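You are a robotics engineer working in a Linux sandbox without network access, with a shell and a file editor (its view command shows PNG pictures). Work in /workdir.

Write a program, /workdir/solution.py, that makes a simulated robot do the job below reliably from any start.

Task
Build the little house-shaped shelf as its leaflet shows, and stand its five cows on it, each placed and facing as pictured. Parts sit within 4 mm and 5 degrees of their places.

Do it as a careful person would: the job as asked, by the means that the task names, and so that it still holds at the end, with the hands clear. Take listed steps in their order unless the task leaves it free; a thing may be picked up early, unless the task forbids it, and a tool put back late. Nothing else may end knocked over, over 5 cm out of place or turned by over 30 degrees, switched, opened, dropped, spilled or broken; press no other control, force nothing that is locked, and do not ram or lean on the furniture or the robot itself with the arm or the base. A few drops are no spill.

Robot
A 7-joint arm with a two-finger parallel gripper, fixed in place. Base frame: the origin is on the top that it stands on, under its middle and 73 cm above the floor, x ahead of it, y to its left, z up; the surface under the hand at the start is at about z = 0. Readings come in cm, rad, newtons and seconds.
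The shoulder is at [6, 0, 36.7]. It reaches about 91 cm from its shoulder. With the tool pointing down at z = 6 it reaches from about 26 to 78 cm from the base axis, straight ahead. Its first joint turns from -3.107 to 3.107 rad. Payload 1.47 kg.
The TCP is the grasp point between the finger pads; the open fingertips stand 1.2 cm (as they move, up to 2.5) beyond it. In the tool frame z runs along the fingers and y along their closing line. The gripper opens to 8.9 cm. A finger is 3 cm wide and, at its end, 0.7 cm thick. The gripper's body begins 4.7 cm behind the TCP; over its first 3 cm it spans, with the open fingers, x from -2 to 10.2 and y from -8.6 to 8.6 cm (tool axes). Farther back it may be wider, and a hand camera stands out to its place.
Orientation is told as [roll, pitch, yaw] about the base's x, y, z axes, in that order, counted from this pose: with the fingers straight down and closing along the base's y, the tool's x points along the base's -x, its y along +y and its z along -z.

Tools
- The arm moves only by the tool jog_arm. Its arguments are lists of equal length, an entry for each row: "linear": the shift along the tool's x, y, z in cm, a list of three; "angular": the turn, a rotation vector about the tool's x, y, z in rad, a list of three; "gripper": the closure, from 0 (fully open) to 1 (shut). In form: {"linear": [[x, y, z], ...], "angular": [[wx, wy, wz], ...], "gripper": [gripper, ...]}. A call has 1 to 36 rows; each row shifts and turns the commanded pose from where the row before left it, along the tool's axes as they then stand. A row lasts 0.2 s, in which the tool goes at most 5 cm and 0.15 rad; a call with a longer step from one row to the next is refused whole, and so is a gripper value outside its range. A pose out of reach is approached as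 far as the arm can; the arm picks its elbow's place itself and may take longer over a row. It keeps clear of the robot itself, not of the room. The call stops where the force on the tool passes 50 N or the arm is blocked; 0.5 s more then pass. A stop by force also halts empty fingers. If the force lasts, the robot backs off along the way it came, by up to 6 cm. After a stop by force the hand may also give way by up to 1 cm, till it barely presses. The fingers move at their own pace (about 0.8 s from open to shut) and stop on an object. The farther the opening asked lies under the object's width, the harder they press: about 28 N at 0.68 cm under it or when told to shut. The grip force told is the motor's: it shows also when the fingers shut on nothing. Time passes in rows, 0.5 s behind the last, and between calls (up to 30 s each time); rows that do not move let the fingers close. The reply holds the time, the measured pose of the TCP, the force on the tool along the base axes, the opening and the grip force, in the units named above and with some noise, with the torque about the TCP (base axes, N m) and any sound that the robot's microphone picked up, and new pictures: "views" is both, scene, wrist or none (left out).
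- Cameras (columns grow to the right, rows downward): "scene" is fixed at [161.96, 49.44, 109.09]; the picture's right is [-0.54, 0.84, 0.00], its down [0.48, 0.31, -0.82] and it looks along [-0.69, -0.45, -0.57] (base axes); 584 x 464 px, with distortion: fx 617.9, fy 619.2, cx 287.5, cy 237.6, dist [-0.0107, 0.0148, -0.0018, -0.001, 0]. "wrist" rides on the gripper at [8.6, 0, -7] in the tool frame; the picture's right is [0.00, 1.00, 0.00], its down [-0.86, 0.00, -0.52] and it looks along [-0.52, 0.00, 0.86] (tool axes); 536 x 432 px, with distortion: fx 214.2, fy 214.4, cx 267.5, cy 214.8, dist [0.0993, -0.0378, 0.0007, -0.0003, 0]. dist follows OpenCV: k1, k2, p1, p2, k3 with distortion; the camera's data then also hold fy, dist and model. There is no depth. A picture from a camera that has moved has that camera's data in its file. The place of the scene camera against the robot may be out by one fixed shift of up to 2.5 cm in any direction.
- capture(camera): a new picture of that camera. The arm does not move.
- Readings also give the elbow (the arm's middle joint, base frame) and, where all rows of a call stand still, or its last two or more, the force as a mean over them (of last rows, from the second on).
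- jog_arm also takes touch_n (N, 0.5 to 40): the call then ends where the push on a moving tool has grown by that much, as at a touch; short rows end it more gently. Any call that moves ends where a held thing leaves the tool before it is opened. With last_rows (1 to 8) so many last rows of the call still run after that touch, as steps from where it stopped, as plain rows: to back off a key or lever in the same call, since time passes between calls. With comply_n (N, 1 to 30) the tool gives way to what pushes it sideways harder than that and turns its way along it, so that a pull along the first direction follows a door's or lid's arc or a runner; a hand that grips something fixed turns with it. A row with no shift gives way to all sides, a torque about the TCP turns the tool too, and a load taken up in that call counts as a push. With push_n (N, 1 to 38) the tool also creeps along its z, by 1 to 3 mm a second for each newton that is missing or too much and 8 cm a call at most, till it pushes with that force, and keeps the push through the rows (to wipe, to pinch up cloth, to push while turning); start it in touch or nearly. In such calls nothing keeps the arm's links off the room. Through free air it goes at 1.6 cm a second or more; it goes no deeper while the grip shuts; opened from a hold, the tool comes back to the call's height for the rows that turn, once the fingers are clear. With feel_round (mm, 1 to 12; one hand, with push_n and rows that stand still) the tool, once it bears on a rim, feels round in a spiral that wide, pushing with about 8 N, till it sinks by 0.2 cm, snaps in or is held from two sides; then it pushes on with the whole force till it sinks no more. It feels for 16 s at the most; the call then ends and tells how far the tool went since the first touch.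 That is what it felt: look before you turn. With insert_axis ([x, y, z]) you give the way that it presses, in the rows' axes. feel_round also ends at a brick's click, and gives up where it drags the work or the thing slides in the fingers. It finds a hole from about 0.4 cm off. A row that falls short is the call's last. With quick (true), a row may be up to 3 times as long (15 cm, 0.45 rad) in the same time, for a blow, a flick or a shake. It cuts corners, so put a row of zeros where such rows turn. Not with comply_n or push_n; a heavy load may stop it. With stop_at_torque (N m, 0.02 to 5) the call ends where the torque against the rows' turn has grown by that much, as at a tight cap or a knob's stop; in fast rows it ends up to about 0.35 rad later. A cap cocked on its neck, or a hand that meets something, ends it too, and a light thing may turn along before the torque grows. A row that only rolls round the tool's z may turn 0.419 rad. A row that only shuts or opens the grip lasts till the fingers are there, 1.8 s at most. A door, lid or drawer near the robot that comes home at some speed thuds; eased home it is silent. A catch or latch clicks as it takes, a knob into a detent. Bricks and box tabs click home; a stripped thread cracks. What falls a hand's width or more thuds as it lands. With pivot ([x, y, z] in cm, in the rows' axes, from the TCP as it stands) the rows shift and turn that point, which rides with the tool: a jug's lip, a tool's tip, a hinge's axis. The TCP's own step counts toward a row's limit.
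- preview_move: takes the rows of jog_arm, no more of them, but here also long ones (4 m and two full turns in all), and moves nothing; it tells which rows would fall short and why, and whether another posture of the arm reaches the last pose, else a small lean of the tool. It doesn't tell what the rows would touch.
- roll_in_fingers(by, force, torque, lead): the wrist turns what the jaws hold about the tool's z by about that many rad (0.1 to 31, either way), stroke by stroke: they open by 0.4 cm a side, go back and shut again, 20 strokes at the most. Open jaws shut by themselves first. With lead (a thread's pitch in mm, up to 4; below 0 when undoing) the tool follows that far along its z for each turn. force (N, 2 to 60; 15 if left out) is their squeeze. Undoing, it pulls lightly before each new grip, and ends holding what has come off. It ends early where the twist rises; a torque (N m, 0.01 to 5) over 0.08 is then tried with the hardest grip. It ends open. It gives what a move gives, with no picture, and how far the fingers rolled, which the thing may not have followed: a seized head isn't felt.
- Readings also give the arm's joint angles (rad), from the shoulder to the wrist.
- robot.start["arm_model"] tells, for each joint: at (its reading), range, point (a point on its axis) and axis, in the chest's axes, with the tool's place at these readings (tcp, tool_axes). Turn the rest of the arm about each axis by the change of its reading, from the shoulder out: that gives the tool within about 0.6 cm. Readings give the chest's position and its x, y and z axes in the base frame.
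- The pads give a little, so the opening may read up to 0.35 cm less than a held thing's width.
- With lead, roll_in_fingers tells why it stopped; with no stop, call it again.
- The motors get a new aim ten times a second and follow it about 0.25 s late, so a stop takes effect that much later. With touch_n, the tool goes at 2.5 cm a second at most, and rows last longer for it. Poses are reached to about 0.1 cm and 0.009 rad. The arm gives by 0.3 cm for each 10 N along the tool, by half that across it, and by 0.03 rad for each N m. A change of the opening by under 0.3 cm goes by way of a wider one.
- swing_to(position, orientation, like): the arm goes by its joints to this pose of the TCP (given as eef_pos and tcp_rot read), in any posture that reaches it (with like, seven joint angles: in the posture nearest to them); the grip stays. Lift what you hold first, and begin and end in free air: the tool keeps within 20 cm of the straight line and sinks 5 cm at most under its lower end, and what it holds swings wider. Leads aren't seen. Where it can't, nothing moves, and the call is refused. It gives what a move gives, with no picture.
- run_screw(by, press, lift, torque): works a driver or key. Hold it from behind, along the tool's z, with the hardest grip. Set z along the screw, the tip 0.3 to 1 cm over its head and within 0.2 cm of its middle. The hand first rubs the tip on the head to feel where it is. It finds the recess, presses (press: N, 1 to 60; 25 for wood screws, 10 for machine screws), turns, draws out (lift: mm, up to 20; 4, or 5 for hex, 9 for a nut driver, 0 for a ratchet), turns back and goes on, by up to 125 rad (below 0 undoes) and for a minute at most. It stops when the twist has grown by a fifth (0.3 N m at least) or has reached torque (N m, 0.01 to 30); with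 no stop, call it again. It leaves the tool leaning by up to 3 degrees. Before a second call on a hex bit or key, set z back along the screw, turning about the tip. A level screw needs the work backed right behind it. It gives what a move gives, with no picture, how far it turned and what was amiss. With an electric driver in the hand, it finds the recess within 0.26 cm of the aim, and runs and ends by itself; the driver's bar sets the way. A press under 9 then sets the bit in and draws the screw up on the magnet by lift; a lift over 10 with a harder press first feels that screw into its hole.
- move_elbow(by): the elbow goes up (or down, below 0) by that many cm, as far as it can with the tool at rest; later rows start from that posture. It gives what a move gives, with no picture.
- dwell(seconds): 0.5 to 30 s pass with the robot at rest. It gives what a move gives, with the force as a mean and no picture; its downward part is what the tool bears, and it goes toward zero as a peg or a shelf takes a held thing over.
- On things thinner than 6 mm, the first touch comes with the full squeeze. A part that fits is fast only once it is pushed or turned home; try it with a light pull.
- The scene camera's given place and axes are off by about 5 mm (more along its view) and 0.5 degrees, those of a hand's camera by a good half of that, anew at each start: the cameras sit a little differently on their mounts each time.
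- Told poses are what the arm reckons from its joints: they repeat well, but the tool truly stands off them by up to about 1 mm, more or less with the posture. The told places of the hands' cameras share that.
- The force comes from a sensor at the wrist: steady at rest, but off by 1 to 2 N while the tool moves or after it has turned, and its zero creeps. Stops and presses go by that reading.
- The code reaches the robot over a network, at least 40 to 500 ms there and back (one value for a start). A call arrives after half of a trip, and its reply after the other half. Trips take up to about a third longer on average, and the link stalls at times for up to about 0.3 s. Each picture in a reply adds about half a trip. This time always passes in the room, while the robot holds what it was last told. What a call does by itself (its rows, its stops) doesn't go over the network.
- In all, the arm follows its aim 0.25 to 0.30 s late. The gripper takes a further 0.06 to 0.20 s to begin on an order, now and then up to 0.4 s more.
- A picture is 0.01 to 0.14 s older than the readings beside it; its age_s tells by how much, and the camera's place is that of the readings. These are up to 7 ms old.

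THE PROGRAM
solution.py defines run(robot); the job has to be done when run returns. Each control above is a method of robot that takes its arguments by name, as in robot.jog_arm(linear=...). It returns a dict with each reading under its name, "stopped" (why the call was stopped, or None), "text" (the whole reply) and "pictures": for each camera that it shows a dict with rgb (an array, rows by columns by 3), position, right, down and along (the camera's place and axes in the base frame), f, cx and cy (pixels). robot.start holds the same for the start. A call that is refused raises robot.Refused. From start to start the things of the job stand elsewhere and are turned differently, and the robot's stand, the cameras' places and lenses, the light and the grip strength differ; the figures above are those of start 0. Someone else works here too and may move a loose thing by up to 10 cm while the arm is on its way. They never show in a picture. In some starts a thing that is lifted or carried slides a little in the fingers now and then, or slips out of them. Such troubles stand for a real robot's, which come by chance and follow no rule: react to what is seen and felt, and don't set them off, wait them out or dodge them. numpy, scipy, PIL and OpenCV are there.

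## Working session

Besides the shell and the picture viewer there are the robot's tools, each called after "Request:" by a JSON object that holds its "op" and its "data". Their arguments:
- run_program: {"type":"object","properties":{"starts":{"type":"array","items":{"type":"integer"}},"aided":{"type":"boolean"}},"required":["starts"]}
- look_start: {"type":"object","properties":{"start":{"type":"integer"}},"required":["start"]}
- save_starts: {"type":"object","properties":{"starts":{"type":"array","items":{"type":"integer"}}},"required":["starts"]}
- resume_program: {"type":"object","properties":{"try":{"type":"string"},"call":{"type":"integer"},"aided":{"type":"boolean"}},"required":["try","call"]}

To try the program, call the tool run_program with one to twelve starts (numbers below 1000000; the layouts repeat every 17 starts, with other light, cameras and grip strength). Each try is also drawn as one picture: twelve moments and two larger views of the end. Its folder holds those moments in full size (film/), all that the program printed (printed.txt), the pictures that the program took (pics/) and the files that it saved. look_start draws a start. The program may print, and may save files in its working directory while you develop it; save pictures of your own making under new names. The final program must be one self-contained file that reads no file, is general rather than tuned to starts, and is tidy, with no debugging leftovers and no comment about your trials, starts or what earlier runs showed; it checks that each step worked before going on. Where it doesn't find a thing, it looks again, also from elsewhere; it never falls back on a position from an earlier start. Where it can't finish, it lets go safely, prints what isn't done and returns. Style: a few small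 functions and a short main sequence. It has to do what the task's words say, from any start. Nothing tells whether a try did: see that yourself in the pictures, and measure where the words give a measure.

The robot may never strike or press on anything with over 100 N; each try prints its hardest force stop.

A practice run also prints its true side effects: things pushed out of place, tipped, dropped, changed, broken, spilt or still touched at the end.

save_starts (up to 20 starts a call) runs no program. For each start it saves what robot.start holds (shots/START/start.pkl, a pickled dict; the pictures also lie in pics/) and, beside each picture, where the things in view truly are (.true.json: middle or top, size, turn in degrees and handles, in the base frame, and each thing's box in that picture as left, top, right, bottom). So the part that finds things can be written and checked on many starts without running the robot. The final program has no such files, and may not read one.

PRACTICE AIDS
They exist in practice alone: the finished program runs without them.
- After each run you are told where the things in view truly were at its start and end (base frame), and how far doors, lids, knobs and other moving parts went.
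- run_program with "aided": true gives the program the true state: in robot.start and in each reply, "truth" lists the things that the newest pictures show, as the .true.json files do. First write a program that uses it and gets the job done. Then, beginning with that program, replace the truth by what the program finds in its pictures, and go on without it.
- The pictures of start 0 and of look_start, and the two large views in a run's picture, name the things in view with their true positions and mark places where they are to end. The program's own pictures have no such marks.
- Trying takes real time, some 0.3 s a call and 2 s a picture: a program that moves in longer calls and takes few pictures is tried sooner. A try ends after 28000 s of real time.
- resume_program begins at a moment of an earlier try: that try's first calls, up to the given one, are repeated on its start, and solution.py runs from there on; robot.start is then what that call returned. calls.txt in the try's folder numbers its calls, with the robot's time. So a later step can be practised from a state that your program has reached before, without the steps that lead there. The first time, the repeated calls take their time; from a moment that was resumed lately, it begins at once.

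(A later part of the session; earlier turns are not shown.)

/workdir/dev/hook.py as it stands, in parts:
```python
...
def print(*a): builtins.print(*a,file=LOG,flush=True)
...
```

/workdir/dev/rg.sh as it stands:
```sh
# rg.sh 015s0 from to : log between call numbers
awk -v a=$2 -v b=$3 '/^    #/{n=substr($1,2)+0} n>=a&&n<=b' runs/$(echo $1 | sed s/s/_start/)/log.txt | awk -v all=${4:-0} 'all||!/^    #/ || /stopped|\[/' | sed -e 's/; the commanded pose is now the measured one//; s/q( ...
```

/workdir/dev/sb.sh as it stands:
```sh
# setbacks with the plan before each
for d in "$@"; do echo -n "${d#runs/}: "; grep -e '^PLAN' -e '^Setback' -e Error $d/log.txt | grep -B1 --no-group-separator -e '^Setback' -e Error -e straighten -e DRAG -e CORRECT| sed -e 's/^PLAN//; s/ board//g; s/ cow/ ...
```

Request:
{"op": "run_program", "data": {"starts": [85,86,87,88,89,90,91,92,93,94,96,99]}}

```text
start 85: the program ran to its end; ended at 1798 s after 845 calls; force stops 0; side effects: none; picture: runs/022_start85/film.png
truly, at the start (base frame, cm): green plinth middle [35.0, -32.1, 1.1], turned -176.0 degrees; grooved side board middle [65.0, -19.9, 1.7], turned 108.0 degrees; grooved side board middle [56.4, -22.6, 1.7], turned 108.0 degrees; pointed back slat middle [16.3, -21.3, 1.3], turned -157.0 degrees; pointed back slat middle [10.1, -23.9, 1.3], turned -157.0 degrees; pointed back slat middle [3.9, -26.5, 1.3], turned -157.0 degrees; sliding shelf board middle [41.1, -13.5, 0.5], turned 135.0 degrees; slotted top board middle [65.2, -46.3, 0.5], turned 46.0 degrees; gable roof middle [7.1, -43.2, 5.6], turned -170.0 degrees; little black cow middle [51.0, -39.6, 2.4], turned -162.0 degrees; little pink cow middle [50.0, -46.3, 2.4], turned 62.0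 degrees; little brown cow middle [28.4, -41.9, 2.4], turned 98.0 degrees; little white cow middle [27.0, -16.3, 2.4], turned -102.0 degrees; little yellow cow middle [38.5, -41.6, 2.4], turned 15.0 degrees; cow shelf leaflet middle [32.9, -60.8, 13.3], turned 180.0 degrees; pine batten frame middle [10.0, -23.6, 0.5], turned -157.0 degrees
truly, at the end (base frame, cm): green plinth middle [34.9, -32.1, 1.1], turned -176.0 degrees; grooved side board middle [26.1, -32.2, 9.4], turned 4.0 degrees; grooved side board middle [43.7, -31.1, 9.4], turned -176.0 degrees; pointed back slat middle [35.1, -35.1, 9.3], turned 4.0 degrees; pointed back slat middle [40.3, -34.7, 9.3], turned 4.0 degrees; pointed back slat middle [29.9, -35.4, 9.3], turned 4.0 degrees; sliding shelf board middle [34.9, -31.6, 9.1], turned 3.0 degrees; slotted top board middle [34.9, -31.6, 16.5], turned -176.0 degrees; gable roof middle [34.9, -31.6, 22.6], turned 4.0 degrees; little black cow middle [38.7, -31.5, 4.6], turned -176.0 degrees; little pink cow middle [31.0, -31.7, 4.6], turned 5.0 degrees; little brown cow middle [38.8, -31.5, 12.0], turned -174.0 degrees; little white cow middle [30.8, -31.7, 12.0], turned 6.0 degrees; little yellow cow middle [34.9, -31.7, 19.4], turned -176.0 degrees; pine batten frame middle [60.7, -21.1, 0.5], turned -162.0 degrees; pine batten frame middle [10.1, -23.5, 0.5], turned -157.0 degrees

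start 86: the program ran to its end; ended at 1381 s after 609 calls; force stops 0; side effects: none; picture: runs/022_start86/film.png
truly, at the start (base frame, cm): green plinth middle [35.3, -31.3, 1.1], turned 178.0 degrees; grooved side board middle [62.3, -15.1, 1.7], turned 101.0 degrees; grooved side board middle [53.5, -16.8, 1.7], turned 101.0 degrees; pointed back slat middle [13.4, -26.2, 1.3], turned 159.0 degrees; pointed back slat middle [7.1, -23.8, 1.3], turned 159.0 degrees; pointed back slat middle [0.9, -21.4, 1.3], turned 159.0 degrees; sliding shelf board middle [33.7, -10.2, 0.5], turned 146.0 degrees; slotted top board middle [67.3, -35.3, 0.5], turned 163.0 degrees; gable roof middle [8.7, -45.4, 5.6], turned -179.0 degrees; little black cow middle [51.5, -39.7, 2.4], turned 62.0 degrees; little pink cow middle [60.2, -46.6, 2.4], turned -165.0 degrees; little brown cow middle [40.1, -22.3, 2.4], turned 7.0 degrees; little white cow middle [35.7, -44.8, 2.4], turned 109.0 degrees; little yellow cow middle [44.3, -43.6, 2.4], turned 170.0 degrees; cow shelf leaflet middle [35.1, -60.3, 13.3], turned -179.0 degrees; pine batten frame middle [7.2, -23.5, 0.5], turned 159.0 degrees
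truly, at the end (base frame, cm): green plinth middle [35.3, -31.3, 1.1], turned 178.0 degrees; grooved side board middle [26.6, -30.5, 9.4], turned -2.0 degrees; grooved side board middle [44.2, -31.1, 9.4], turned 178.0 degrees; pointed back slat middle [30.1, -34.1, 9.3], turned -2.0 degrees; pointed back slat middle [35.3, -34.3, 9.3], turned -2.0 degrees; pointed back slat middle [40.5, -34.4, 9.3], turned -2.0 degrees; sliding shelf board middle [35.4, -30.9, 9.1], turned -2.0 degrees; slotted top board middle [35.4, -30.8, 16.5], turned 178.0 degrees; gable roof middle [35.4, -30.8, 22.6], turned 178.0 degrees; little black cow middle [39.3, -30.9, 4.6], turned 179.0 degrees; little pink cow middle [31.3, -30.6, 4.6], turned 1.0 degrees; little brown cow middle [39.2, -31.0, 12.0], turned 179.0 degrees; little white cow middle [31.4, -30.8, 12.0], turned -3.0 degrees; little yellow cow middle [35.3, -30.8, 19.4], turned 178.0 degrees; pine batten frame middle [57.9, -15.8, 0.5], turned -169.0 degrees

start 87: the program ran to its end; ended at 1400 s after 638 calls; force stops 0; side effects: none; picture: runs/022_start87/film.png
truly, at the start (base frame, cm): green plinth middle [40.3, -26.5, 1.1], turned -171.0 degrees; grooved side board middle [70.5, -13.6, 1.7], turned 90.0 degrees; grooved side board middle [61.5, -13.7, 1.7], turned 90.0 degrees; pointed back slat middle [20.8, -24.7, 1.3], turned 169.0 degrees; pointed back slat middle [14.2, -23.4, 1.3], turned 169.0 degrees; pointed back slat middle [7.6, -22.2, 1.3], turned 169.0 degrees; sliding shelf board middle [35.5, -3.8, 0.5], turned -149.0 degrees; slotted top board middle [73.0, -38.7, 0.5], turned 133.0 degrees; gable roof middle [11.6, -39.0, 5.6], turned 179.0 degrees; little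 black cow middle [35.0, -38.2, 2.4], turned 90.0 degrees; little pink cow middle [60.6, -27.8, 2.4], turned 86.0 degrees; little brown cow middle [27.9, -38.9, 2.4], turned 90.0 degrees; little white cow middle [39.7, -39.3, 2.4], turned -91.0 degrees; little yellow cow middle [48.8, -37.2, 2.4], turned 82.0 degrees; pine batten frame middle [66.0, -13.5, 0.5], turned -180.0 degrees
truly, at the end (base frame, cm): green plinth middle [40.2, -26.4, 1.1], turned -170.0 degrees; grooved side board middle [48.8, -24.5, 9.4], turned -170.0 degrees; grooved side board middle [31.5, -27.4, 9.4], turned 9.0 degrees; pointed back slat middle [45.9, -28.5, 9.3], turned 10.0 degrees; pointed back slat middle [40.7, -29.4, 9.3], turned 10.0 degrees; pointed back slat middle [35.6, -30.2, 9.3], turned 9.0 degrees; sliding shelf board middle [40.2, -26.0, 9.1], turned 9.0 degrees; slotted top board middle [40.1, -25.9, 16.5], turned 10.0 degrees; gable roof middle [40.2, -25.9, 22.6], turned 10.0 degrees; little black cow middle [43.9, -25.1, 4.6], turned -168.0 degrees; little pink cow middle [36.2, -26.5, 4.6], turned 12.0 degrees; little brown cow middle [43.9, -25.2, 12.0], turned -169.0 degrees; little white cow middle [36.2, -26.3, 12.0], turned 13.0 degrees; little yellow cow middle [40.3, -25.9, 19.4], turned -170.0 degrees; pine batten frame middle [66.0, -13.5, 0.5], turned -180.0 degrees; pine batten frame middle [14.8, -23.2, 0.5], turned 169.0 degrees

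start 88: the program ran to its end; ended at 2011 s after 896 calls; force stops 0; side effects: none; picture: runs/022_start88/film.png
truly, at the start (base frame, cm): green plinth middle [44.6, -27.3, 1.1], turned -177.0 degrees; grooved side board middle [77.6, -17.1, 1.7], turned 103.0 degrees; grooved side board middle [68.8, -19.2, 1.7], turned 103.0 degrees; pointed back slat middle [25.3, -17.7, 1.3], turned -178.0 degrees; pointed back slat middle [18.6, -18.0, 1.3], turned -178.0 degrees; pointed back slat middle [11.9, -18.2, 1.3], turned -178.0 degrees; sliding shelf board middle [55.8, -6.7, 0.5], turned 88.0 degrees; slotted top board middle [74.9, -36.4, 0.5], turned -180.0 degrees; gable roof middle [20.7, -37.4, 5.6], turned -179.0 degrees; little black cow middle [38.1, -3.8, 2.4], turned -32.0 degrees; little pink cow middle [70.6, -45.5, 2.4], turned -150.0 degrees; little brown cow middle [36.5, -17.6, 2.4], turned -145.0 degrees; little white cow middle [37.3, -38.7, 2.4], turned 110.0 degrees; little yellow cow middle [46.3, -39.2, 2.4], turned 1.0 degrees; pine batten frame middle [73.2, -18.0, 0.5], turned -167.0 degrees; pine batten frame middle [18.6, -17.7, 0.5], turned -178.0 degrees
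truly, at the end (base frame, cm): green plinth middle [44.6, -27.3, 1.1], turned -177.0 degrees; grooved side board middle [35.8, -27.3, 9.4], turned 3.0 degrees; grooved side board middle [53.4, -26.4, 9.4], turned -177.0 degrees; pointed back slat middle [50.0, -30.0, 9.3], turned 3.0 degrees; pointed back slat middle [39.6, -30.6, 9.3], turned 3.0 degrees; pointed back slat middle [44.8, -30.3, 9.3], turned -177.0 degrees; sliding shelf board middle [44.6, -26.9, 9.1], turned -177.0 degrees; slotted top board middle [44.6, -26.8, 16.5], turned -177.0 degrees; gable roof middle [44.7, -26.8, 22.6], turned -177.0 degrees; little black cow middle [48.7, -26.6, 4.6], turned -178.0 degrees; little pink cow middle [40.6, -26.9, 4.6], turned 4.0 degrees; little brown cow middle [48.7, -26.6, 12.0], turned -178.0 degrees; little white cow middle [40.7, -26.9, 12.0], turned 1.0 degrees; little yellow cow middle [44.8, -26.8, 19.4], turned -177.0 degrees; pine batten frame middle [18.1, -17.7, 0.5], turned -178.0 degrees

start 89: the program ran to its end; ended at 1605 s after 764 calls; force stops 0; side effects: none; picture: runs/022_start89/film.png
truly, at the start (base frame, cm): green plinth middle [49.0, -25.3, 1.1], turned -178.0 degrees; grooved side board middle [81.9, -17.7, 1.7], turned 84.0 degrees; grooved side board middle [73.0, -16.8, 1.7], turned 84.0 degrees; pointed back slat middle [31.1, -24.4, 1.3], turned 174.0 degrees; pointed back slat middle [24.4, -23.7, 1.3], turned 174.0 degrees; pointed back slat middle [17.7, -23.1, 1.3], turned 174.0 degrees; sliding shelf board middle [42.1, -5.7, 0.5], turned 31.0 degrees; slotted top board middle [78.0, -34.3, 0.5], turned 177.0 degrees; gable roof middle [18.9, -48.6, 5.6], turned 90.0 degrees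; little black cow middle [45.7, -34.8, 2.4], turned 91.0 degrees; little pink cow middle [64.1, -36.5, 2.4], turned 94.0 degrees; little brown cow middle [59.1, -13.2, 2.4], turned -13.0 degrees; little white cow middle [55.2, -37.6, 2.4], turned 91.0 degrees; little yellow cow middle [39.1, -37.4, 2.4], turned -174.0 degrees; pine batten frame middle [24.4, -23.4, 0.5], turned 174.0 degrees; starred arch middle [-1.0, -26.0, 3.2], turned -90.0 degrees
truly, at the end (base frame, cm): green plinth middle [49.0, -25.3, 1.1], turned -178.0 degrees; grooved side board middle [40.2, -25.1, 9.4], turned 2.0 degrees; grooved side board middle [57.8, -24.5, 9.4], turned -178.0 degrees; pointed back slat middle [54.3, -28.1, 9.3], turned 2.0 degrees; pointed back slat middle [43.9, -28.5, 9.3], turned 2.0 degrees; pointed back slat middle [49.1, -28.3, 9.3], turned 2.0 degrees; sliding shelf board middle [49.0, -24.9, 9.1], turned 1.0 degrees; slotted top board middle [49.0, -24.8, 16.5], turned -178.0 degrees; gable roof middle [49.0, -24.8, 22.6], turned -178.0 degrees; little black cow middle [53.0, -24.6, 4.6], turned -177.0 degrees; little pink cow middle [44.9, -24.8, 4.6], turned 2.0 degrees; little brown cow middle [52.9, -24.6, 12.0], turned -177.0 degrees; little white cow middle [44.9, -24.7, 12.0], turned 3.0 degrees; little yellow cow middle [49.0, -24.8, 19.4], turned -178.0 degrees; pine batten frame middle [24.0, -23.4, 0.5], turned 174.0 degrees

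start 90: the program ran to its end; ended at 1292 s after 619 calls; force stops 0; side effects: none; picture: runs/022_start90/film.png
truly, at the start (base frame, cm): green plinth middle [40.8, -29.1, 1.1], turned -175.0 degrees; grooved side board middle [71.2, -25.9, 1.7], turned 107.0 degrees; grooved side board middle [62.6, -28.5, 1.7], turned 107.0 degrees; pointed back slat middle [18.9, -21.6, 1.3], turned -169.0 degrees; pointed back slat middle [12.3, -22.9, 1.3], turned -169.0 degrees; pointed back slat middle [5.7, -24.1, 1.3], turned -169.0 degrees; sliding shelf board middle [39.0, -12.4, 0.5], turned -40.0 degrees; slotted top board middle [62.2, -46.2, 0.5], turned 175.0 degrees; gable roof middle [8.4, -42.4, 5.6], turned 179.0 degrees; little black cow middle [35.8, -46.1, 2.4], turned -92.0 degrees; little pink cow middle [44.6, -42.1, 2.4], turned 16.0 degrees; little brown cow middle [27.6, -41.4, 2.4], turned 108.0 degrees; little white cow middle [34.9, -39.3, 2.4], turned -5.0 degrees; little yellow cow middle [53.5, -13.6, 2.4], turned -62.0 degrees; pine batten frame middle [12.3, -22.6, 0.5], turned -169.0 degrees; pine batten frame middle [66.9, -27.0, 0.5], turned -163.0 degrees
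truly, at the end (base frame, cm): green plinth middle [40.8, -29.1, 1.1], turned -175.0 degrees; grooved side board middle [49.5, -27.8, 9.4], turned -175.0 degrees; grooved side board middle [32.0, -29.3, 9.4], turned 5.0 degrees; pointed back slat middle [46.2, -31.6, 9.3], turned 5.0 degrees; pointed back slat middle [35.9, -32.5, 9.3], turned 5.0 degrees; pointed back slat middle [41.1, -32.0, 9.3], turned 5.0 degrees; sliding shelf board middle [40.7, -28.6, 9.1], turned 5.0 degrees; slotted top board middle [40.7, -28.5, 16.5], turned 5.0 degrees; gable roof middle [40.8, -28.5, 22.6], turned -175.0 degrees; little black cow middle [44.7, -28.3, 4.6], turned -173.0 degrees; little pink cow middle [36.8, -28.8, 4.6], turned 6.0 degrees; little brown cow middle [44.7, -28.3, 12.0], turned -176.0 degrees; little white cow middle [36.9, -29.0, 12.0], turned 4.0 degrees; little yellow cow middle [40.7, -28.5, 19.4], turned -175.0 degrees; pine batten frame middle [66.8, -27.0, 0.5], turned -163.0 degrees

start 91: the program ran to its end; ended at 1816 s after 808 calls; force stops 0; side effects: none; picture: runs/022_start91/film.png
truly, at the start (base frame, cm): green plinth middle [34.9, -27.7, 1.1], turned 176.0 degrees; grooved side board middle [64.2, -22.9, 1.7], turned 82.0 degrees; grooved side board middle [55.3, -21.6, 1.7], turned 82.0 degrees; pointed back slat middle [17.4, -22.0, 1.3], turned 177.0 degrees; pointed back slat middle [10.7, -21.6, 1.3], turned 177.0 degrees; pointed back slat middle [4.0, -21.2, 1.3], turned 177.0 degrees; sliding shelf board middle [32.3, -11.4, 0.5], turned 151.0 degrees; slotted top board middle [65.0, -40.8, 0.5], turned 180.0 degrees; gable roof middle [8.5, -42.5, 5.6], turned -180.0 degrees; little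 black cow middle [63.9, -55.3, 2.4], turned -4.0 degrees; little pink cow middle [46.2, -37.8, 2.4], turned 99.0 degrees; little brown cow middle [2.5, -49.4, 2.4], turned -151.0 degrees; little white cow middle [31.4, -41.4, 2.4], turned 6.0 degrees; little yellow cow middle [45.7, -44.8, 2.4], turned 147.0 degrees; pine batten frame middle [59.8, -22.1, 0.5], turned 172.0 degrees
truly, at the end (base frame, cm): green plinth middle [34.8, -27.7, 1.1], turned 176.0 degrees; grooved side board middle [43.6, -27.8, 9.4], turned 176.0 degrees; grooved side board middle [26.0, -26.6, 9.4], turned -4.0 degrees; pointed back slat middle [29.4, -30.4, 9.3], turned -4.0 degrees; pointed back slat middle [34.6, -30.7, 9.3], turned -4.0 degrees; pointed back slat middle [39.8, -31.0, 9.3], turned -4.0 degrees; sliding shelf board middle [34.8, -27.3, 9.1], turned -4.0 degrees; slotted top board middle [34.8, -27.2, 16.5], turned -4.0 degrees; gable roof middle [34.8, -27.2, 22.6], turned -4.0 degrees; little black cow middle [38.7, -27.7, 4.6], turned 174.0 degrees; little pink cow middle [30.8, -27.0, 4.6], turned -3.0 degrees; little brown cow middle [38.7, -27.6, 12.0], turned 175.0 degrees; little white cow middle [30.8, -27.1, 12.0], turned -6.0 degrees; little yellow cow middle [34.8, -27.3, 19.4], turned 176.0 degrees; pine batten frame middle [59.8, -22.1, 0.5], turned 172.0 degrees; pine batten frame middle [10.9, -20.9, 0.5], turned 176.0 degrees

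start 92: the program ran to its end; ended at 1628 s after 705 calls; force stops 0; side effects: none; picture: runs/022_start92/film.png
truly, at the start (base frame, cm): green plinth middle [28.6, -31.0, 1.1], turned -94.0 degrees; grooved side board middle [26.6, -4.1, 1.7], turned 174.0 degrees; grooved side board middle [25.7, -13.1, 1.7], turned 174.0 degrees; pointed back slat middle [28.4, -49.5, 1.3], turned -106.0 degrees; pointed back slat middle [26.5, -56.0, 1.3], turned -106.0 degrees; pointed back slat middle [24.6, -62.4, 1.3], turned -106.0 degrees; sliding shelf board middle [12.7, -32.0, 0.5], turned 74.0 degrees; slotted top board middle [42.3, -6.0, 0.5], turned -94.0 degrees; gable roof middle [42.6, -60.5, 5.6], turned -89.0 degrees; little black cow middle [40.4, -32.4, 2.4], turned 36.0 degrees; little pink cow middle [40.1, -20.7, 2.4], turned 8.0 degrees; little brown cow middle [54.2, -55.2, 2.4], turned 57.0 degrees; little white cow middle [50.7, 0.5, 2.4], turned -62.0 degrees; little yellow cow middle [21.8, 8.4, 2.4], turned -170.0 degrees; cow shelf leaflet middle [58.1, -29.1, 13.3], turned -90.0 degrees; pine batten frame middle [26.0, -8.6, 0.5], turned -96.0 degrees
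truly, at the end (base frame, cm): green plinth middle [28.7, -31.0, 1.1], turned -94.0 degrees; grooved side board middle [28.9, -22.2, 9.4], turned -94.0 degrees; grooved side board middle [27.5, -39.7, 9.4], turned 86.0 degrees; pointed back slat middle [32.0, -26.0, 9.3], turned 86.0 degrees; pointed back slat middle [31.2, -36.4, 9.3], turned 86.0 degrees; pointed back slat middle [31.6, -31.2, 9.3], turned 86.0 degrees; sliding shelf board middle [28.3, -31.0, 9.1], turned 86.0 degrees; slotted top board middle [28.2, -31.0, 16.5], turned 86.0 degrees; gable roof middle [28.2, -30.9, 22.6], turned 85.0 degrees; little black cow middle [28.6, -27.1, 4.6], turned -91.0 degrees; little pink cow middle [27.9, -35.0, 4.6], turned 88.0 degrees; little brown cow middle [28.7, -27.1, 12.0], turned -93.0 degrees; little white cow middle [27.9, -34.9, 12.0], turned 86.0 degrees; little yellow cow middle [28.4, -30.9, 19.4], turned -94.0 degrees; pine batten frame middle [26.0, -56.3, 0.5], turned -106.0 degrees; pine batten frame middle [26.0, -8.6, 0.5], turned -96.0 degrees

start 93: the program ran to its end; ended at 1339 s after 623 calls; force stops 0; side effects: none; picture: runs/022_start93/film.png
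truly, at the start (base frame, cm): green plinth middle [37.1, -28.4, 1.1], turned 173.0 degrees; grooved side board middle [67.2, -28.2, 1.7], turned 104.0 degrees; grooved side board middle [58.4, -30.4, 1.7], turned 104.0 degrees; pointed back slat middle [17.7, -26.8, 1.3], turned -180.0 degrees; pointed back slat middle [11.0, -26.8, 1.3], turned -180.0 degrees; pointed back slat middle [4.3, -26.8, 1.3], turned -180.0 degrees; sliding shelf board middle [41.3, -14.0, 0.5], turned 155.0 degrees; slotted top board middle [64.6, -45.0, 0.5], turned 1.0 degrees; gable roof middle [5.8, -40.7, 5.6], turned 179.0 degrees; little black cow middle [27.7, -43.5, 2.4], turned 107.0 degrees; little pink cow middle [49.7, -41.8, 2.4], turned 104.0 degrees; little brown cow middle [8.2, -48.9, 2.4], turned 133.0 degrees; little white cow middle [20.1, -14.6, 2.4], turned -3.0 degrees; little yellow cow middle [37.1, -44.8, 2.4], turned 101.0 degrees
truly, at the end (base frame, cm): green plinth middle [37.1, -28.5, 1.1], turned 173.0 degrees; grooved side board middle [28.4, -26.9, 9.4], turned -7.0 degrees; grooved side board middle [45.9, -29.0, 9.4], turned 173.0 degrees; pointed back slat middle [41.8, -32.0, 9.3], turned -7.0 degrees; pointed back slat middle [31.6, -30.8, 9.3], turned -7.0 degrees; pointed back slat middle [36.7, -31.4, 9.3], turned -7.0 degrees; sliding shelf board middle [37.1, -28.0, 9.1], turned 173.0 degrees; slotted top board middle [37.1, -28.0, 16.5], turned -7.0 degrees; gable roof middle [37.1, -28.0, 22.6], turned -7.0 degrees; little black cow middle [41.0, -28.5, 4.6], turned 175.0 degrees; little pink cow middle [33.2, -27.4, 4.6], turned -5.0 degrees; little brown cow middle [41.0, -28.6, 12.0], turned 172.0 degrees; little white cow middle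 [33.2, -27.6, 12.0], turned -8.0 degrees; little yellow cow middle [37.1, -28.1, 19.4], turned 173.0 degrees; pine batten frame middle [62.8, -29.1, 0.5], turned -166.0 degrees

start 94: the program ran to its end; ended at 1926 s after 784 calls; force stops 0; side effects: none; picture: runs/022_start94/film.png
truly, at the start (base frame, cm): green plinth middle [31.1, -39.4, 1.1], turned -91.0 degrees; grooved side board middle [26.1, -7.8, 1.7], turned 180.0 degrees; grooved side board middle [26.1, -16.8, 1.7], turned 180.0 degrees; pointed back slat middle [19.9, -58.9, 1.3], turned -108.0 degrees; pointed back slat middle [17.8, -65.3, 1.3], turned -108.0 degrees; pointed back slat middle [15.7, -71.6, 1.3], turned -108.0 degrees; sliding shelf board middle [19.9, -41.5, 0.5], turned -92.0 degrees; slotted top board middle [46.6, -9.1, 0.5], turned 89.0 degrees; gable roof middle [42.9, -72.6, 5.6], turned 105.0 degrees; little black cow middle [39.8, -46.9, 2.4], turned -106.0 degrees; little pink cow middle [36.0, -24.0, 2.4], turned -162.0 degrees; little brown cow middle [38.5, -56.2, 2.4], turned -14.0 degrees; little white cow middle [44.9, -38.4, 2.4], turned 75.0 degrees; little yellow cow middle [11.4, -31.4, 2.4], turned -124.0 degrees; pine batten frame middle [25.9, -12.3, 0.5], turned -90.0 degrees; cow shelf leaflet middle [60.9, -39.5, 13.3], turned -90.0 degrees
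truly, at the end (base frame, cm): green plinth middle [31.1, -39.4, 1.1], turned -91.0 degrees; grooved side board middle [30.5, -48.2, 9.4], turned 89.0 degrees; grooved side board middle [30.7, -30.6, 9.4], turned -90.0 degrees; pointed back slat middle [34.1, -34.3, 9.3], turned 89.0 degrees; pointed back slat middle [34.0, -44.7, 9.3], turned 89.0 degrees; pointed back slat middle [34.0, -39.5, 9.3], turned 89.0 degrees; sliding shelf board middle [30.6, -39.5, 9.1], turned 89.0 degrees; slotted top board middle [30.6, -39.5, 16.5], turned 90.0 degrees; gable roof middle [30.6, -39.5, 22.6], turned -90.0 degrees; little black cow middle [30.7, -35.5, 4.6], turned -91.0 degrees; little pink cow middle [30.5, -43.6, 4.6], turned 91.0 degrees; little brown cow middle [30.7, -35.5, 12.0], turned -91.0 degrees; little white cow middle [30.7, -43.4, 12.0], turned 88.0 degrees; little yellow cow middle [30.6, -39.6, 19.4], turned -90.0 degrees; pine batten frame middle [17.3, -65.7, 0.5], turned -109.0 degrees

start 96: the program ran to its end; ended at 1517 s after 642 calls; force stops 0; side effects: none; picture: runs/022_start96/film.png
truly, at the start (base frame, cm): green plinth middle [40.2, 29.3, 1.1], turned 10.0 degrees; grooved side board middle [11.8, 28.7, 1.7], turned -95.0 degrees; grooved side board middle [20.8, 27.9, 1.7], turned -95.0 degrees; pointed back slat middle [60.8, 23.4, 1.3], turned -7.0 degrees; pointed back slat middle [67.5, 22.6, 1.3], turned -7.0 degrees; pointed back slat middle [74.1, 21.7, 1.3], turned -7.0 degrees; sliding shelf board middle [43.3, 8.4, 0.5], turned 42.0 degrees; slotted top board middle [-1.3, 28.0, 0.5], turned 90.0 degrees; gable roof middle [66.2, 45.5, 5.6], turned -3.0 degrees; little black cow middle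 [41.4, 42.5, 2.4], turned -63.0 degrees; little pink cow middle [26.4, 45.6, 2.4], turned -71.0 degrees; little brown cow middle [50.2, 41.0, 2.4], turned -109.0 degrees; little white cow middle [33.4, 40.8, 2.4], turned 98.0 degrees; little yellow cow middle [33.7, 47.5, 2.4], turned 24.0 degrees; cow shelf leaflet middle [39.5, 60.9, 13.3], turned 0.0 degrees; pine batten frame middle [16.3, 28.1, 0.5], turned -5.0 degrees
truly, at the end (base frame, cm): green plinth middle [39.7, 23.1, 1.1], turned 9.0 degrees; grooved side board middle [48.6, 24.0, 9.4], turned -171.0 degrees; grooved side board middle [31.0, 21.2, 9.4], turned 9.0 degrees; pointed back slat middle [34.1, 25.2, 9.3], turned -171.0 degrees; pointed back slat middle [44.4, 26.8, 9.3], turned -171.0 degrees; pointed back slat middle [39.2, 26.0, 9.3], turned -171.0 degrees; sliding shelf board middle [40.0, 22.7, 9.1], turned -171.0 degrees; slotted top board middle [2.1, 43.5, 0.5], turned 13.0 degrees; gable roof middle [66.2, 45.5, 5.6], turned -3.0 degrees; little black cow middle [35.8, 21.9, 4.6], turned 11.0 degrees; little pink cow middle [43.6, 23.2, 4.6], turned -169.0 degrees; little brown cow middle [35.6, 22.0, 12.0], turned 9.0 degrees; little white cow middle [43.5, 23.2, 12.0], turned -174.0 degrees; little yellow cow middle [33.7, 47.5, 2.4], turned 24.0 degrees; pine batten frame middle [16.3, 28.1, 0.5], turned -5.0 degrees; label feeder middle [-23.3, 30.1, 3.8], turned 0.0 degrees

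start 99: the program ran to its end; ended at 1310 s after 625 calls; force stops 0; side effects: none; picture: runs/022_start99/film.png
truly, at the start (base frame, cm): green plinth middle [38.8, -24.5, 1.1], turned -176.0 degrees; grooved side board middle [72.0, -20.8, 1.7], turned 76.0 degrees; grooved side board middle [63.3, -18.7, 1.7], turned 76.0 degrees; pointed back slat middle [18.6, -21.6, 1.3], turned -159.0 degrees; pointed back slat middle [12.3, -24.0, 1.3], turned -159.0 degrees; pointed back slat middle [6.0, -26.4, 1.3], turned -159.0 degrees; sliding shelf board middle [43.8, -11.8, 0.5], turned -160.0 degrees; slotted top board middle [66.3, -36.2, 0.5], turned 171.0 degrees; gable roof middle [12.2, -39.9, 5.6], turned 180.0 degrees; little black cow middle [28.0, -35.1, 2.4], turned 78.0 degrees; little pink cow middle [51.2, -39.2, 2.4], turned 98.0 degrees; little brown cow middle [29.5, -11.5, 2.4], turned 93.0 degrees; little white cow middle [37.4, -37.9, 2.4], turned 136.0 degrees; little yellow cow middle [44.2, -35.7, 2.4], turned 74.0 degrees; pine batten frame middle [12.2, -23.7, 0.5], turned -159.0 degrees; starred arch middle [-11.0, -26.0, 3.2], turned -90.0 degrees
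truly, at the end (base frame, cm): green plinth middle [38.8, -24.5, 1.1], turned -176.0 degrees; grooved side board middle [47.6, -23.5, 9.4], turned -177.0 degrees; grooved side board middle [30.0, -24.6, 9.4], turned 3.0 degrees; pointed back slat middle [44.2, -27.2, 9.3], turned 3.0 degrees; pointed back slat middle [33.8, -27.8, 9.3], turned 3.0 degrees; pointed back slat middle [39.0, -27.5, 9.3], turned 4.0 degrees; sliding shelf board middle [38.8, -24.1, 9.1], turned -177.0 degrees; slotted top board middle [38.8, -24.1, 16.5], turned -177.0 degrees; gable roof middle [38.8, -24.0, 22.6], turned 4.0 degrees; little black cow middle [42.7, -23.8, 4.6], turned -176.0 degrees; little pink cow middle [34.7, -24.2, 4.6], turned 4.0 degrees; little brown cow middle [42.8, -23.7, 12.0], turned -177.0 degrees; little white cow middle [34.6, -24.3, 12.0], turned 4.0 degrees; little yellow cow middle [38.7, -24.1, 19.4], turned -176.0 degrees
```

```bash
cd /workdir; cat runs/022_start96/printed.txt | cut -c1-400; ls runs/022_start96/film runs/022_start96/pics | head -30 | tr '\n' ' '; W=900 sh dev/sb.sh runs/022_*
```

```text
runs/022_start96/film: 00_0s.png 01_39s.png 02_116s.png 03_175s.png 04_247s.png 05_380s.png 06_525s.png 07_804s.png 08_944s.png 09_1105s.png 10_1359s.png 11_1517s.png  runs/022_start96/pics: 000_scene.json 000_scene.png 000_wrist.json 000_wrist.png 005_wrist.json 005_wrist.png 007_wrist.json 007_wrist.png 010_wrist.json 010_wrist.png 013_wrist.json 013_wrist.png 018_wrist.json 018_wrist.png 023_wrist.json 022_start85: #109 black:14 g5|!part slipped out of the fingers|#393 slat:9 g24 P|!slat is not where it was|#442 slat:9 g0|!part slipped out of the fingers|#590 white:13 g4|#631 top:5 DRAG P|#660 top:5 g2|!part slipped out of the fingers|

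022_start86: #278 slat:9 g0|#332 straighten|#343 straighten|#354 straighten|#354 brown:12 g19 P|#385 straighten|#396 straighten|

022_start87: #260 slat:9 g1|!part slipped out of the fingers|#351 slat:8 g0|#407 straighten|#434 brown:12 g5|#471 ACCEPT CORRECT|#476 white:13 g4|#517 ACCEPT CORRECT|

022_start88: #23 side:3 g81 P|!fingers met something beside the side|#63 side:3 g79 P|!fingers met something beside the side|#169 side:4 g103 P|!fingers met something beside the side|#194 side:4 g79 P|!fingers met something beside the side|#217 side:4 g103 P|!fingers met something beside the side|#528 slat:9 g0|!slat is not where it was|#568 straighten|#579 straighten|#579 slat:9 g0|!slat has shifted too far in the fingers|#612 slat:9 g5|#662 straighten|

022_start89: #22 side:4 g3|#55 side:3 DRAG P|#238 slat:7 g0|!part slipped out of the fingers|#269 slat:7 g0|!part slipped out of the fingers|#388 slat:9 g0|#441 straighten|#452 straighten|#514 white:13 g4|!part slipped out of the fingers|#564 white:13 g302 P|!part slipped out of the fingers|

022_start90: #325 slat:7 g1|#380 straighten|

022_start91: #247 slat:7 g0|!part slipped out of the fingers|#363 slat:9 g0|#431 straighten|#431 brown:2 g0 P|#466 straighten|#495 white:13 g4|!part slipped out of the fingers|#522 white:13 g4|!part slipped out of the fingers|#660 top:5 g9|!part slipped out of the fingers|

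022_start92: #322 slat:8 g1|#377 straighten|#457 white:13 g0 P|!stopped in row 17: the arm was blocked (a|

022_start93: #343 slat:9 g0|#408 straighten|

022_start94: #258 slat:7 g1|!slat is not where it was|#413 slat:9 g1|!part slipped out of the fingers|#449 straighten|#460 straighten|#504 brown:12 g0 P|#538 straighten|#581 white:13 g4|!white is not where it was|

022_start96: #23 side:3 g0|!plinth is not where it was|#376 slat:8 g1|#436 straighten|#447 straighten|#520 top:5 g0|!top is not where it was|#548 top:5 g7|!top is not where it was|#573 top:5 g0|!part slipped out of the fingers|#603 top:5 g0|9x !there is no free way for the hand|

022_start99: #356 slat:7 g0|#411 straighten|
```

```bash
cd /workdir; cat > dev/me.py <<'EOF'
# end errors from typed truth: start plinth shelf roof black pink brown white yellow (x y yaw each)
import sys,numpy as np
G=[('shelf',0,180),('roof',0,180),('black',-4,360),('pink',4,360),('brown',-4,360),('white',4,360),('yellow',0,360)]
for l in sys.stdin:
    v=np.array(l.split(),float); P,*T=v[1:].reshape(-1,3); a=np.radians(P[2]); R=np.array([[np.cos(a),np.sin(a)],[-np.sin(a),np.cos(a)]])
    E=[(n,np.linalg.norm(R@(t-P)[:2]-(x,-.5)),(t[2]-P[2]-180*(x>0)+m/2)%m-m/2) for t,(n,x,m) in zip(T,G)]
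    print(int(v[0]),'OK' if all(d<.4 and abs(y)<5 for _,d,y in E) else 'BAD',*['%s %.1fmm %+d'%(n,10*d,y) for n,d,y in E])
EOF
python dev/me.py <<'EOF'
85 34.9 -32.1 -176 34.9 -31.6 3 34.9 -31.6 4 38.7 -31.5 -176 31 -31.7 5 38.8 -31.5 -174 30.8 -31.7 6 34.9 -31.7 -176
86 35.3 -31.3 178 35.4 -30.9 -2 35.4 -30.8 178 39.3 -30.9 179 31.3 -30.6 1 39.2 -31 179 31.4 -30.8 -3 35.3 -30.8 178
87 40.2 -26.4 -170 40.2 -26 9 40.2 -25.9 10 43.9 -25.1 -168 36.2 -26.5 12 43.9 -25.2 -169 36.2 -26.3 13 40.3 -25.9 -170
88 44.6 -27.3 -177 44.6 -26.9 -177 44.7 -26.8 -177 48.7 -26.6 -178 40.6 -26.9 4 48.7 -26.6 -178 40.7 -26.9 1 44.8 -26.8 -177
89 49 -25.3 -178 49 -24.9 1 49 -24.8 -178 53 -24.6 -177 44.9 -24.8 2 52.9 -24.6 -177 44.9 -24.7 3 49 -24.8 -178
90 40.8 -29.1 -175 40.7 -28.6 5 40.8 -28.5 -175 44.7 -28.3 -173 36.8 -28.8 6 44.7 -28.3 -176 36.9 -29 4 40.7 -28.5 -175
91 34.8 -27.7 176 34.8 -27.3 -4 34.8 -27.2 -4 38.7 -27.7 174 30.8 -27 -3 38.7 -27.6 175 30.8 -27.1 -6 34.8 -27.3 176
92 28.7 -31 -94 28.3 -31 86 28.2 -30.9 85 28.6 -27.1 -91 27.9 -35 88 28.7 -27.1 -93 27.9 -34.9 86 28.4 -30.9 -94
93 37.1 -28.5 173 37.1 -28 173 37.1 -28 -7 41 -28.5 175 33.2 -27.4 -5 41 -28.6 172 33.2 -27.6 -8 37.1 -28.1 173
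94 31.1 -39.4 -91 30.6 -39.5 89 30.6 -39.5 -90 30.7 -35.5 -91 30.5 -43.6 91 30.7 -35.5 -91 30.7 -43.4 88 30.6 -39.6 -90
99 38.8 -24.5 -176 38.8 -24.1 -177 38.8 -24 4 42.7 -23.8 -176 34.7 -24.2 4 42.8 -23.7 -177 34.6 -24.3 4 38.7 -24.1 -176
EOF
sh dev/rg.sh 022s96 573 645 1 | cut -c1-260 | tail -90
```

```text
85 OK shelf 0.3mm -1 roof 0.3mm +0 black 2.4mm +0 pink 2.2mm +1 brown 1.9mm +2 white 2.0mm +2 yellow 1.0mm +0
86 OK shelf 1.3mm +0 roof 0.8mm +0 black 0.4mm +1 pink 0.6mm +3 brown 1.3mm +1 white 1.6mm -1 yellow 0.2mm +0
87 OK shelf 1.3mm -1 roof 0.9mm +0 black 1.9mm +2 pink 1.1mm +2 brown 1.5mm +1 white 3.0mm +3 yellow 1.9mm +0
88 OK shelf 1.0mm +0 roof 1.3mm +0 black 1.3mm -1 pink 1.1mm +1 brown 1.3mm -1 white 1.6mm -2 yellow 2.3mm +0
89 OK shelf 1.0mm -1 roof 0.2mm +0 black 0.6mm +1 pink 1.6mm +0 brown 1.0mm +1 white 2.5mm +1 yellow 0.2mm +0
90 OK shelf 0.6mm +0 roof 1.1mm +0 black 0.6mm +2 pink 1.5mm +1 brown 0.6mm -1 white 1.4mm -1 yellow 1.2mm +0
91 OK shelf 1.0mm +0 roof 0.3mm +0 black 2.5mm -2 pink 0.9mm +1 brown 1.7mm -1 white 1.8mm -2 yellow 1.0mm +0
92 OK shelf 1.0mm +0 roof 0.7mm -1 black 1.7mm +3 pink 0.5mm +2 brown 2.5mm +1 white 0.6mm +0 yellow 2.1mm +0
93 OK shelf 0.6mm +0 roof 0.6mm +0 black 1.3mm +2 pink 1.2mm +2 brown 1.7mm -1 white 0.8mm -1 yellow 1.1mm +0
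94 OK shelf 1.1mm +0 roof 1.1mm +1 black 1.1mm +0 pink 2.1mm +2 brown 1.1mm +0 white 1.7mm -1 yellow 2.1mm +1
99 OK shelf 1.0mm -1 roof 0.3mm +0 black 1.0mm +0 pink 1.1mm +0 brown 0.5mm -1 white 1.8mm +0 yellow 1.2mm +0
check#577 top bo q0.95 v0.41 c0.44 (-.01 -.05 .01)(-.0 .0 -.0)
find#577 top bo True  q0.95 v0.42 (-.01 -.05 .01)(-.0 .0 -.0) 
#578 jog 1  t1397 (-1.30 30.81 4.96) F(.7 .4 .6) w 6.8 .1   
#579 jog 6 touch=6 t1399 (-1.29 30.79 2.68) F(-.2 .0 .0) w 6.8 .0   
#580 jog 4  t1401 (-1.29 30.78 2.69) F(.1 -.0 .1) w 5.62 28.2   
#581 jog 1 V t1403 (-1.29 30.77 2.69) F(-.3 -.1 .0) w 5.62 28.2   
check#581 top bo q0.87 v0.12 c0.00 (-.00 .00 .00)(-.0 .0 .0)
#582 jog 6  t1405 (-1.31 30.76 5.63) F(.1 .2 -.8) w 5.62 27.9   
#583 jog 32  t1412 (-1.31 30.73 27.66) F(-.1 .1 -.7) w 5.62 28.1   
#584 swi 0  t1413 (-1.27 30.75 27.67) F(.8 -.1 -.1) w .0 23.1  the held thing left the tool ['heard: thud']
Setback: the part slipped out of the fingers
#585 jog 4  t1415 (-1.31 30.75 27.66) F(-.0 -.0 -.1) w .4 .0   
#586 jog 1  t1416 (-1.31 30.75 27.66) F(.0 .2 -.0) w .4 .1   
#587 swi 0  t1419 (7.15 32.11 25.78) F(-.3 -.1 -.1) w .4 .1   
#588 swi 0  t1421 (17.83 31.27 24.66) F(-.4 -.6 -.1) w .4 .0   
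#589 swi 0  t1424 (29.41 25.20 24.22) F(-.6 -.7 -.3) w .4 .1   
#590 swi 0  t1426 (37.64 12.92 23.75) F(-.4 -.4 -.1) w .4 .1   
#591 jog 1 V t1427 (37.63 12.96 23.74) F(-.5 -.4 -.1) w .4 .0   
#592 swi 0  t1429 (43.29 16.45 25.32) F(-.8 -.7 .0) w .4 .0   
#593 jog 1 V t1430 (43.25 16.43 25.31) F(-.6 -.5 -.2) w .4 .0   
#594 swi 0  t1434 (22.35 30.81 21.07) F(-.6 -.7 -.2) w .4 .0   
#595 swi 0  t1436 (.68 28.58 17.33) F(-.3 -.2 .0) w .4 .2   
#596 jog 2  t1438 (.74 28.60 16.33) F(-.5 -.5 -.2) w .4 .0   
#597 jog 1 V t1439 (.74 28.60 16.35) F(-.5 -.5 -.3) w .4 .1   
#598 swi 0  t1442 (-1.90 30.02 16.34) F(-.1 -.7 -.2) w .4 .0   
#599 jog 1 V t1443 (-1.87 29.99 16.32) F(-.5 -.5 .0) w .4 .0   
#600 swi 0  t1445 (-.06 30.22 15.97) F(-.2 -.2 -.3) w .4 .0   
#601 swi 0  t1447 (1.61 30.50 15.68) F(-.3 -.2 -.2) w .4 .1   
#602 swi 0  t1449 (3.11 30.96 15.53) F(-.1 -.2 .2) w .4 .2   
#603 jog 1 V t1450 (3.10 30.96 15.53) F(-.1 -.2 -.1) w .4 .2   
find#603 top bo True FALLEN q0.96 v0.65 (2.2 43.4 .5)(-167 -0 1) 
stock#603 side  3 q0.93 v0.52 (-.02 .00 .04)(.0 .1 .6)
stock#603 side  4 q0.97 v0.51 (.21 .01 .05)(.0 1.6 -.5)
stock#603 shelf 6 q0.84 v0.13 (-.00 .14 .03)(.2 -.1 -.1)
stock#603 slat 7 q0.86 v0.43 (.03 -.02 -.01)(.1 .2 .0)
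stock#603 slat 8 q0.92 v0.29 (-.01 -.02 -.00)(.1 -.1 -.0)
stock#603 slat 9 q0.85 v0.45 (.03 -.04 -.01)(.3 .1 .0)
stock#603 pink  11 q0.91 v0.61 (-.03 -.05 .03)(.3 -.4 2.6)
stock#603 brown 12 q0.75 v1.00 (-.15 .01 .06)(-.0 .2 -.2)
stock#603 white 13 q0.87 v1.00 (-.10 -.08 .08)(.2 -.5 -2.8)
stock#603 black 14 q0.82 v0.62 (-.03 -.06 -.07)(-.1 -.1 2.4)
PLAN#603 top board : 5 g0 home
#604 jog 4  t1457 (3.10 30.96 15.52) F(-.2 -.3 .0) w 6.84 .2   
#605 swi 0  t1460 (3.66 31.74 13.35) F(.1 -.3 .2) w 6.84 .1   
#606 swi 0  t1462 (3.96 33.45 11.29) F(-.2 -.4 -.3) w 6.84 .0   
#607 swi 0  t1464 (3.69 36.14 9.38) F(-.4 -.5 -.1) w 6.84 .2   
#608 swi 0  t1466 (2.21 39.33 7.36) F(-.8 -.8 .0) w 6.84 .0   
#609 swi 0  t1469 (-.68 42.82 5.21) F(-.5 -.7 -.2) w 6.84 .1   
#610 jog 1 V t1470 (-.66 42.81 5.22) F(-.5 -.6 -.2) w 6.84 .0   
check#610 top bo q0.95 v0.67 c0.62 (.02 .00 -.02)(.0 .0 -.1)
find#610 top bo True  q0.95 v0.67 (.02 .01 -.01)(.0 .0 -.1) 
#611 jog 1  t1472 (-.66 42.81 5.21) F(-.4 -.5 -.2) w 6.84 .1   
#612 jog 7 touch=6 t1474 (-.61 42.78 2.70) F(.1 -.0 -.2) w 6.84 .0   
#613 jog 4  t1476 (-.61 42.78 2.71) F(-.1 .1 .1) w 5.62 27.8   
#614 jog 1 V t1477 (-.61 42.78 2.71) F(-.1 -.1 .3) w 5.62 27.7   
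check#614 top bo q0.99 v0.51 c0.62 (.03 .00 -.01)(.0 .0 -.0)
#615 jog 6  t1479 (-.63 42.79 5.70) F(.2 -.1 -.2) w 5.62 27.7   
Setback: there is no free way for the hand
#616 jog 4  t1481 (-.68 42.82 5.70) F(-.1 .0 -.6) w 5.62 28.0   
#617 jog 1  t1482 (-.68 42.82 5.70) F(-.2 -.1 -.6) w 5.62 27.2   
Setback: there is no free way for the hand
#618 jog 4  t1484 (-.68 42.82 5.70) F(-.2 -.2 -.7) w 5.62 27.1   
#619 jog 1  t1485 (-.68 42.82 5.70) F(-.1 -.2 -.5) w 5.62 26.9   
Setback: there is no free way for the hand
#620 jog 4  t1487 (-.68 42.82 5.70) F(-.2 -.1 -.6) w 5.62 27.6   
#621 jog 1  t1488 (-.68 42.82 5.70) F(.1 -.1 -.5) w 5.62 27.5   
Setback: there is no free way for the hand
#622 jog 4  t1490 (-.68 42.82 5.70) F(-.0 -.0 -.5) w 5.62 27.6   
#623 jog 1  t1492 (-.68 42.82 5.70) F(-.0 -.2 -.4) w 5.62 27.6   
Setback: there is no free way for the hand
#624 jog 4  t1494 (-.68 42.82 5.70) F(-.0 -.1 -.4) w 5.62 27.2   
#625 jog 1  t1495 (-.68 42.82 5.70) F(-.0 -.2 -.6) w 5.62 27.4   
Setback: there is no free way for the hand
#626 jog 4  t1497 (-.68 42.82 5.70) F(-.1 -.1 -.5) w 5.62 27.6   
#627 jog 1  t1498 (-.68 42.82 5.70) F(-.0 -.1 -.6) w 5.62 27.3   
Setback: there is no free way for the hand
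#628 jog 4  t1500 (-.68 42.82 5.70) F(.1 -.1 -.7) w 5.62 27.5   
#629 jog 1  t1501 (-.68 42.82 5.70) F(.1 -.2 -.4) w 5.62 27.4   
Setback: there is no free way for the hand
#630 jog 4  t1503 (-.68 42.82 5.70) F(-.1 -.3 -.6) w 5.62 28.2   
#631 jog 1  t1504 (-.68 42.82 5.70) F(-.0 -.2 -.5) w 5.62 27.3   
Setback: there is no free way for the hand
#632 jog 4  t1506 (-.68 42.82 5.70) F(.1 -.1 -.6) w 5.62 27.8   
#633 jog 1  t1507 (-.68 42.82 5.70) F(-.0 -.1 -.7) w 5.62 27.7   
#634 jog 20 touch=5 t1511 (-.68 42.84 2.72) F(-.3 -.2 .5) w 5.62 27.5  st 13 
#635 jog 4  t1512 (-.69 42.84 2.72) F(-.1 -.1 .0) w 6.8 .0   
#636 jog 17  t1517 (-.72 42.81 10.69) F(-.2 .0 -.2) w 6.8 .1   
Not done: the top board is not in its place.
Not done: the yellow cow is not in its place.
Not done: the roof is not in its place.
```

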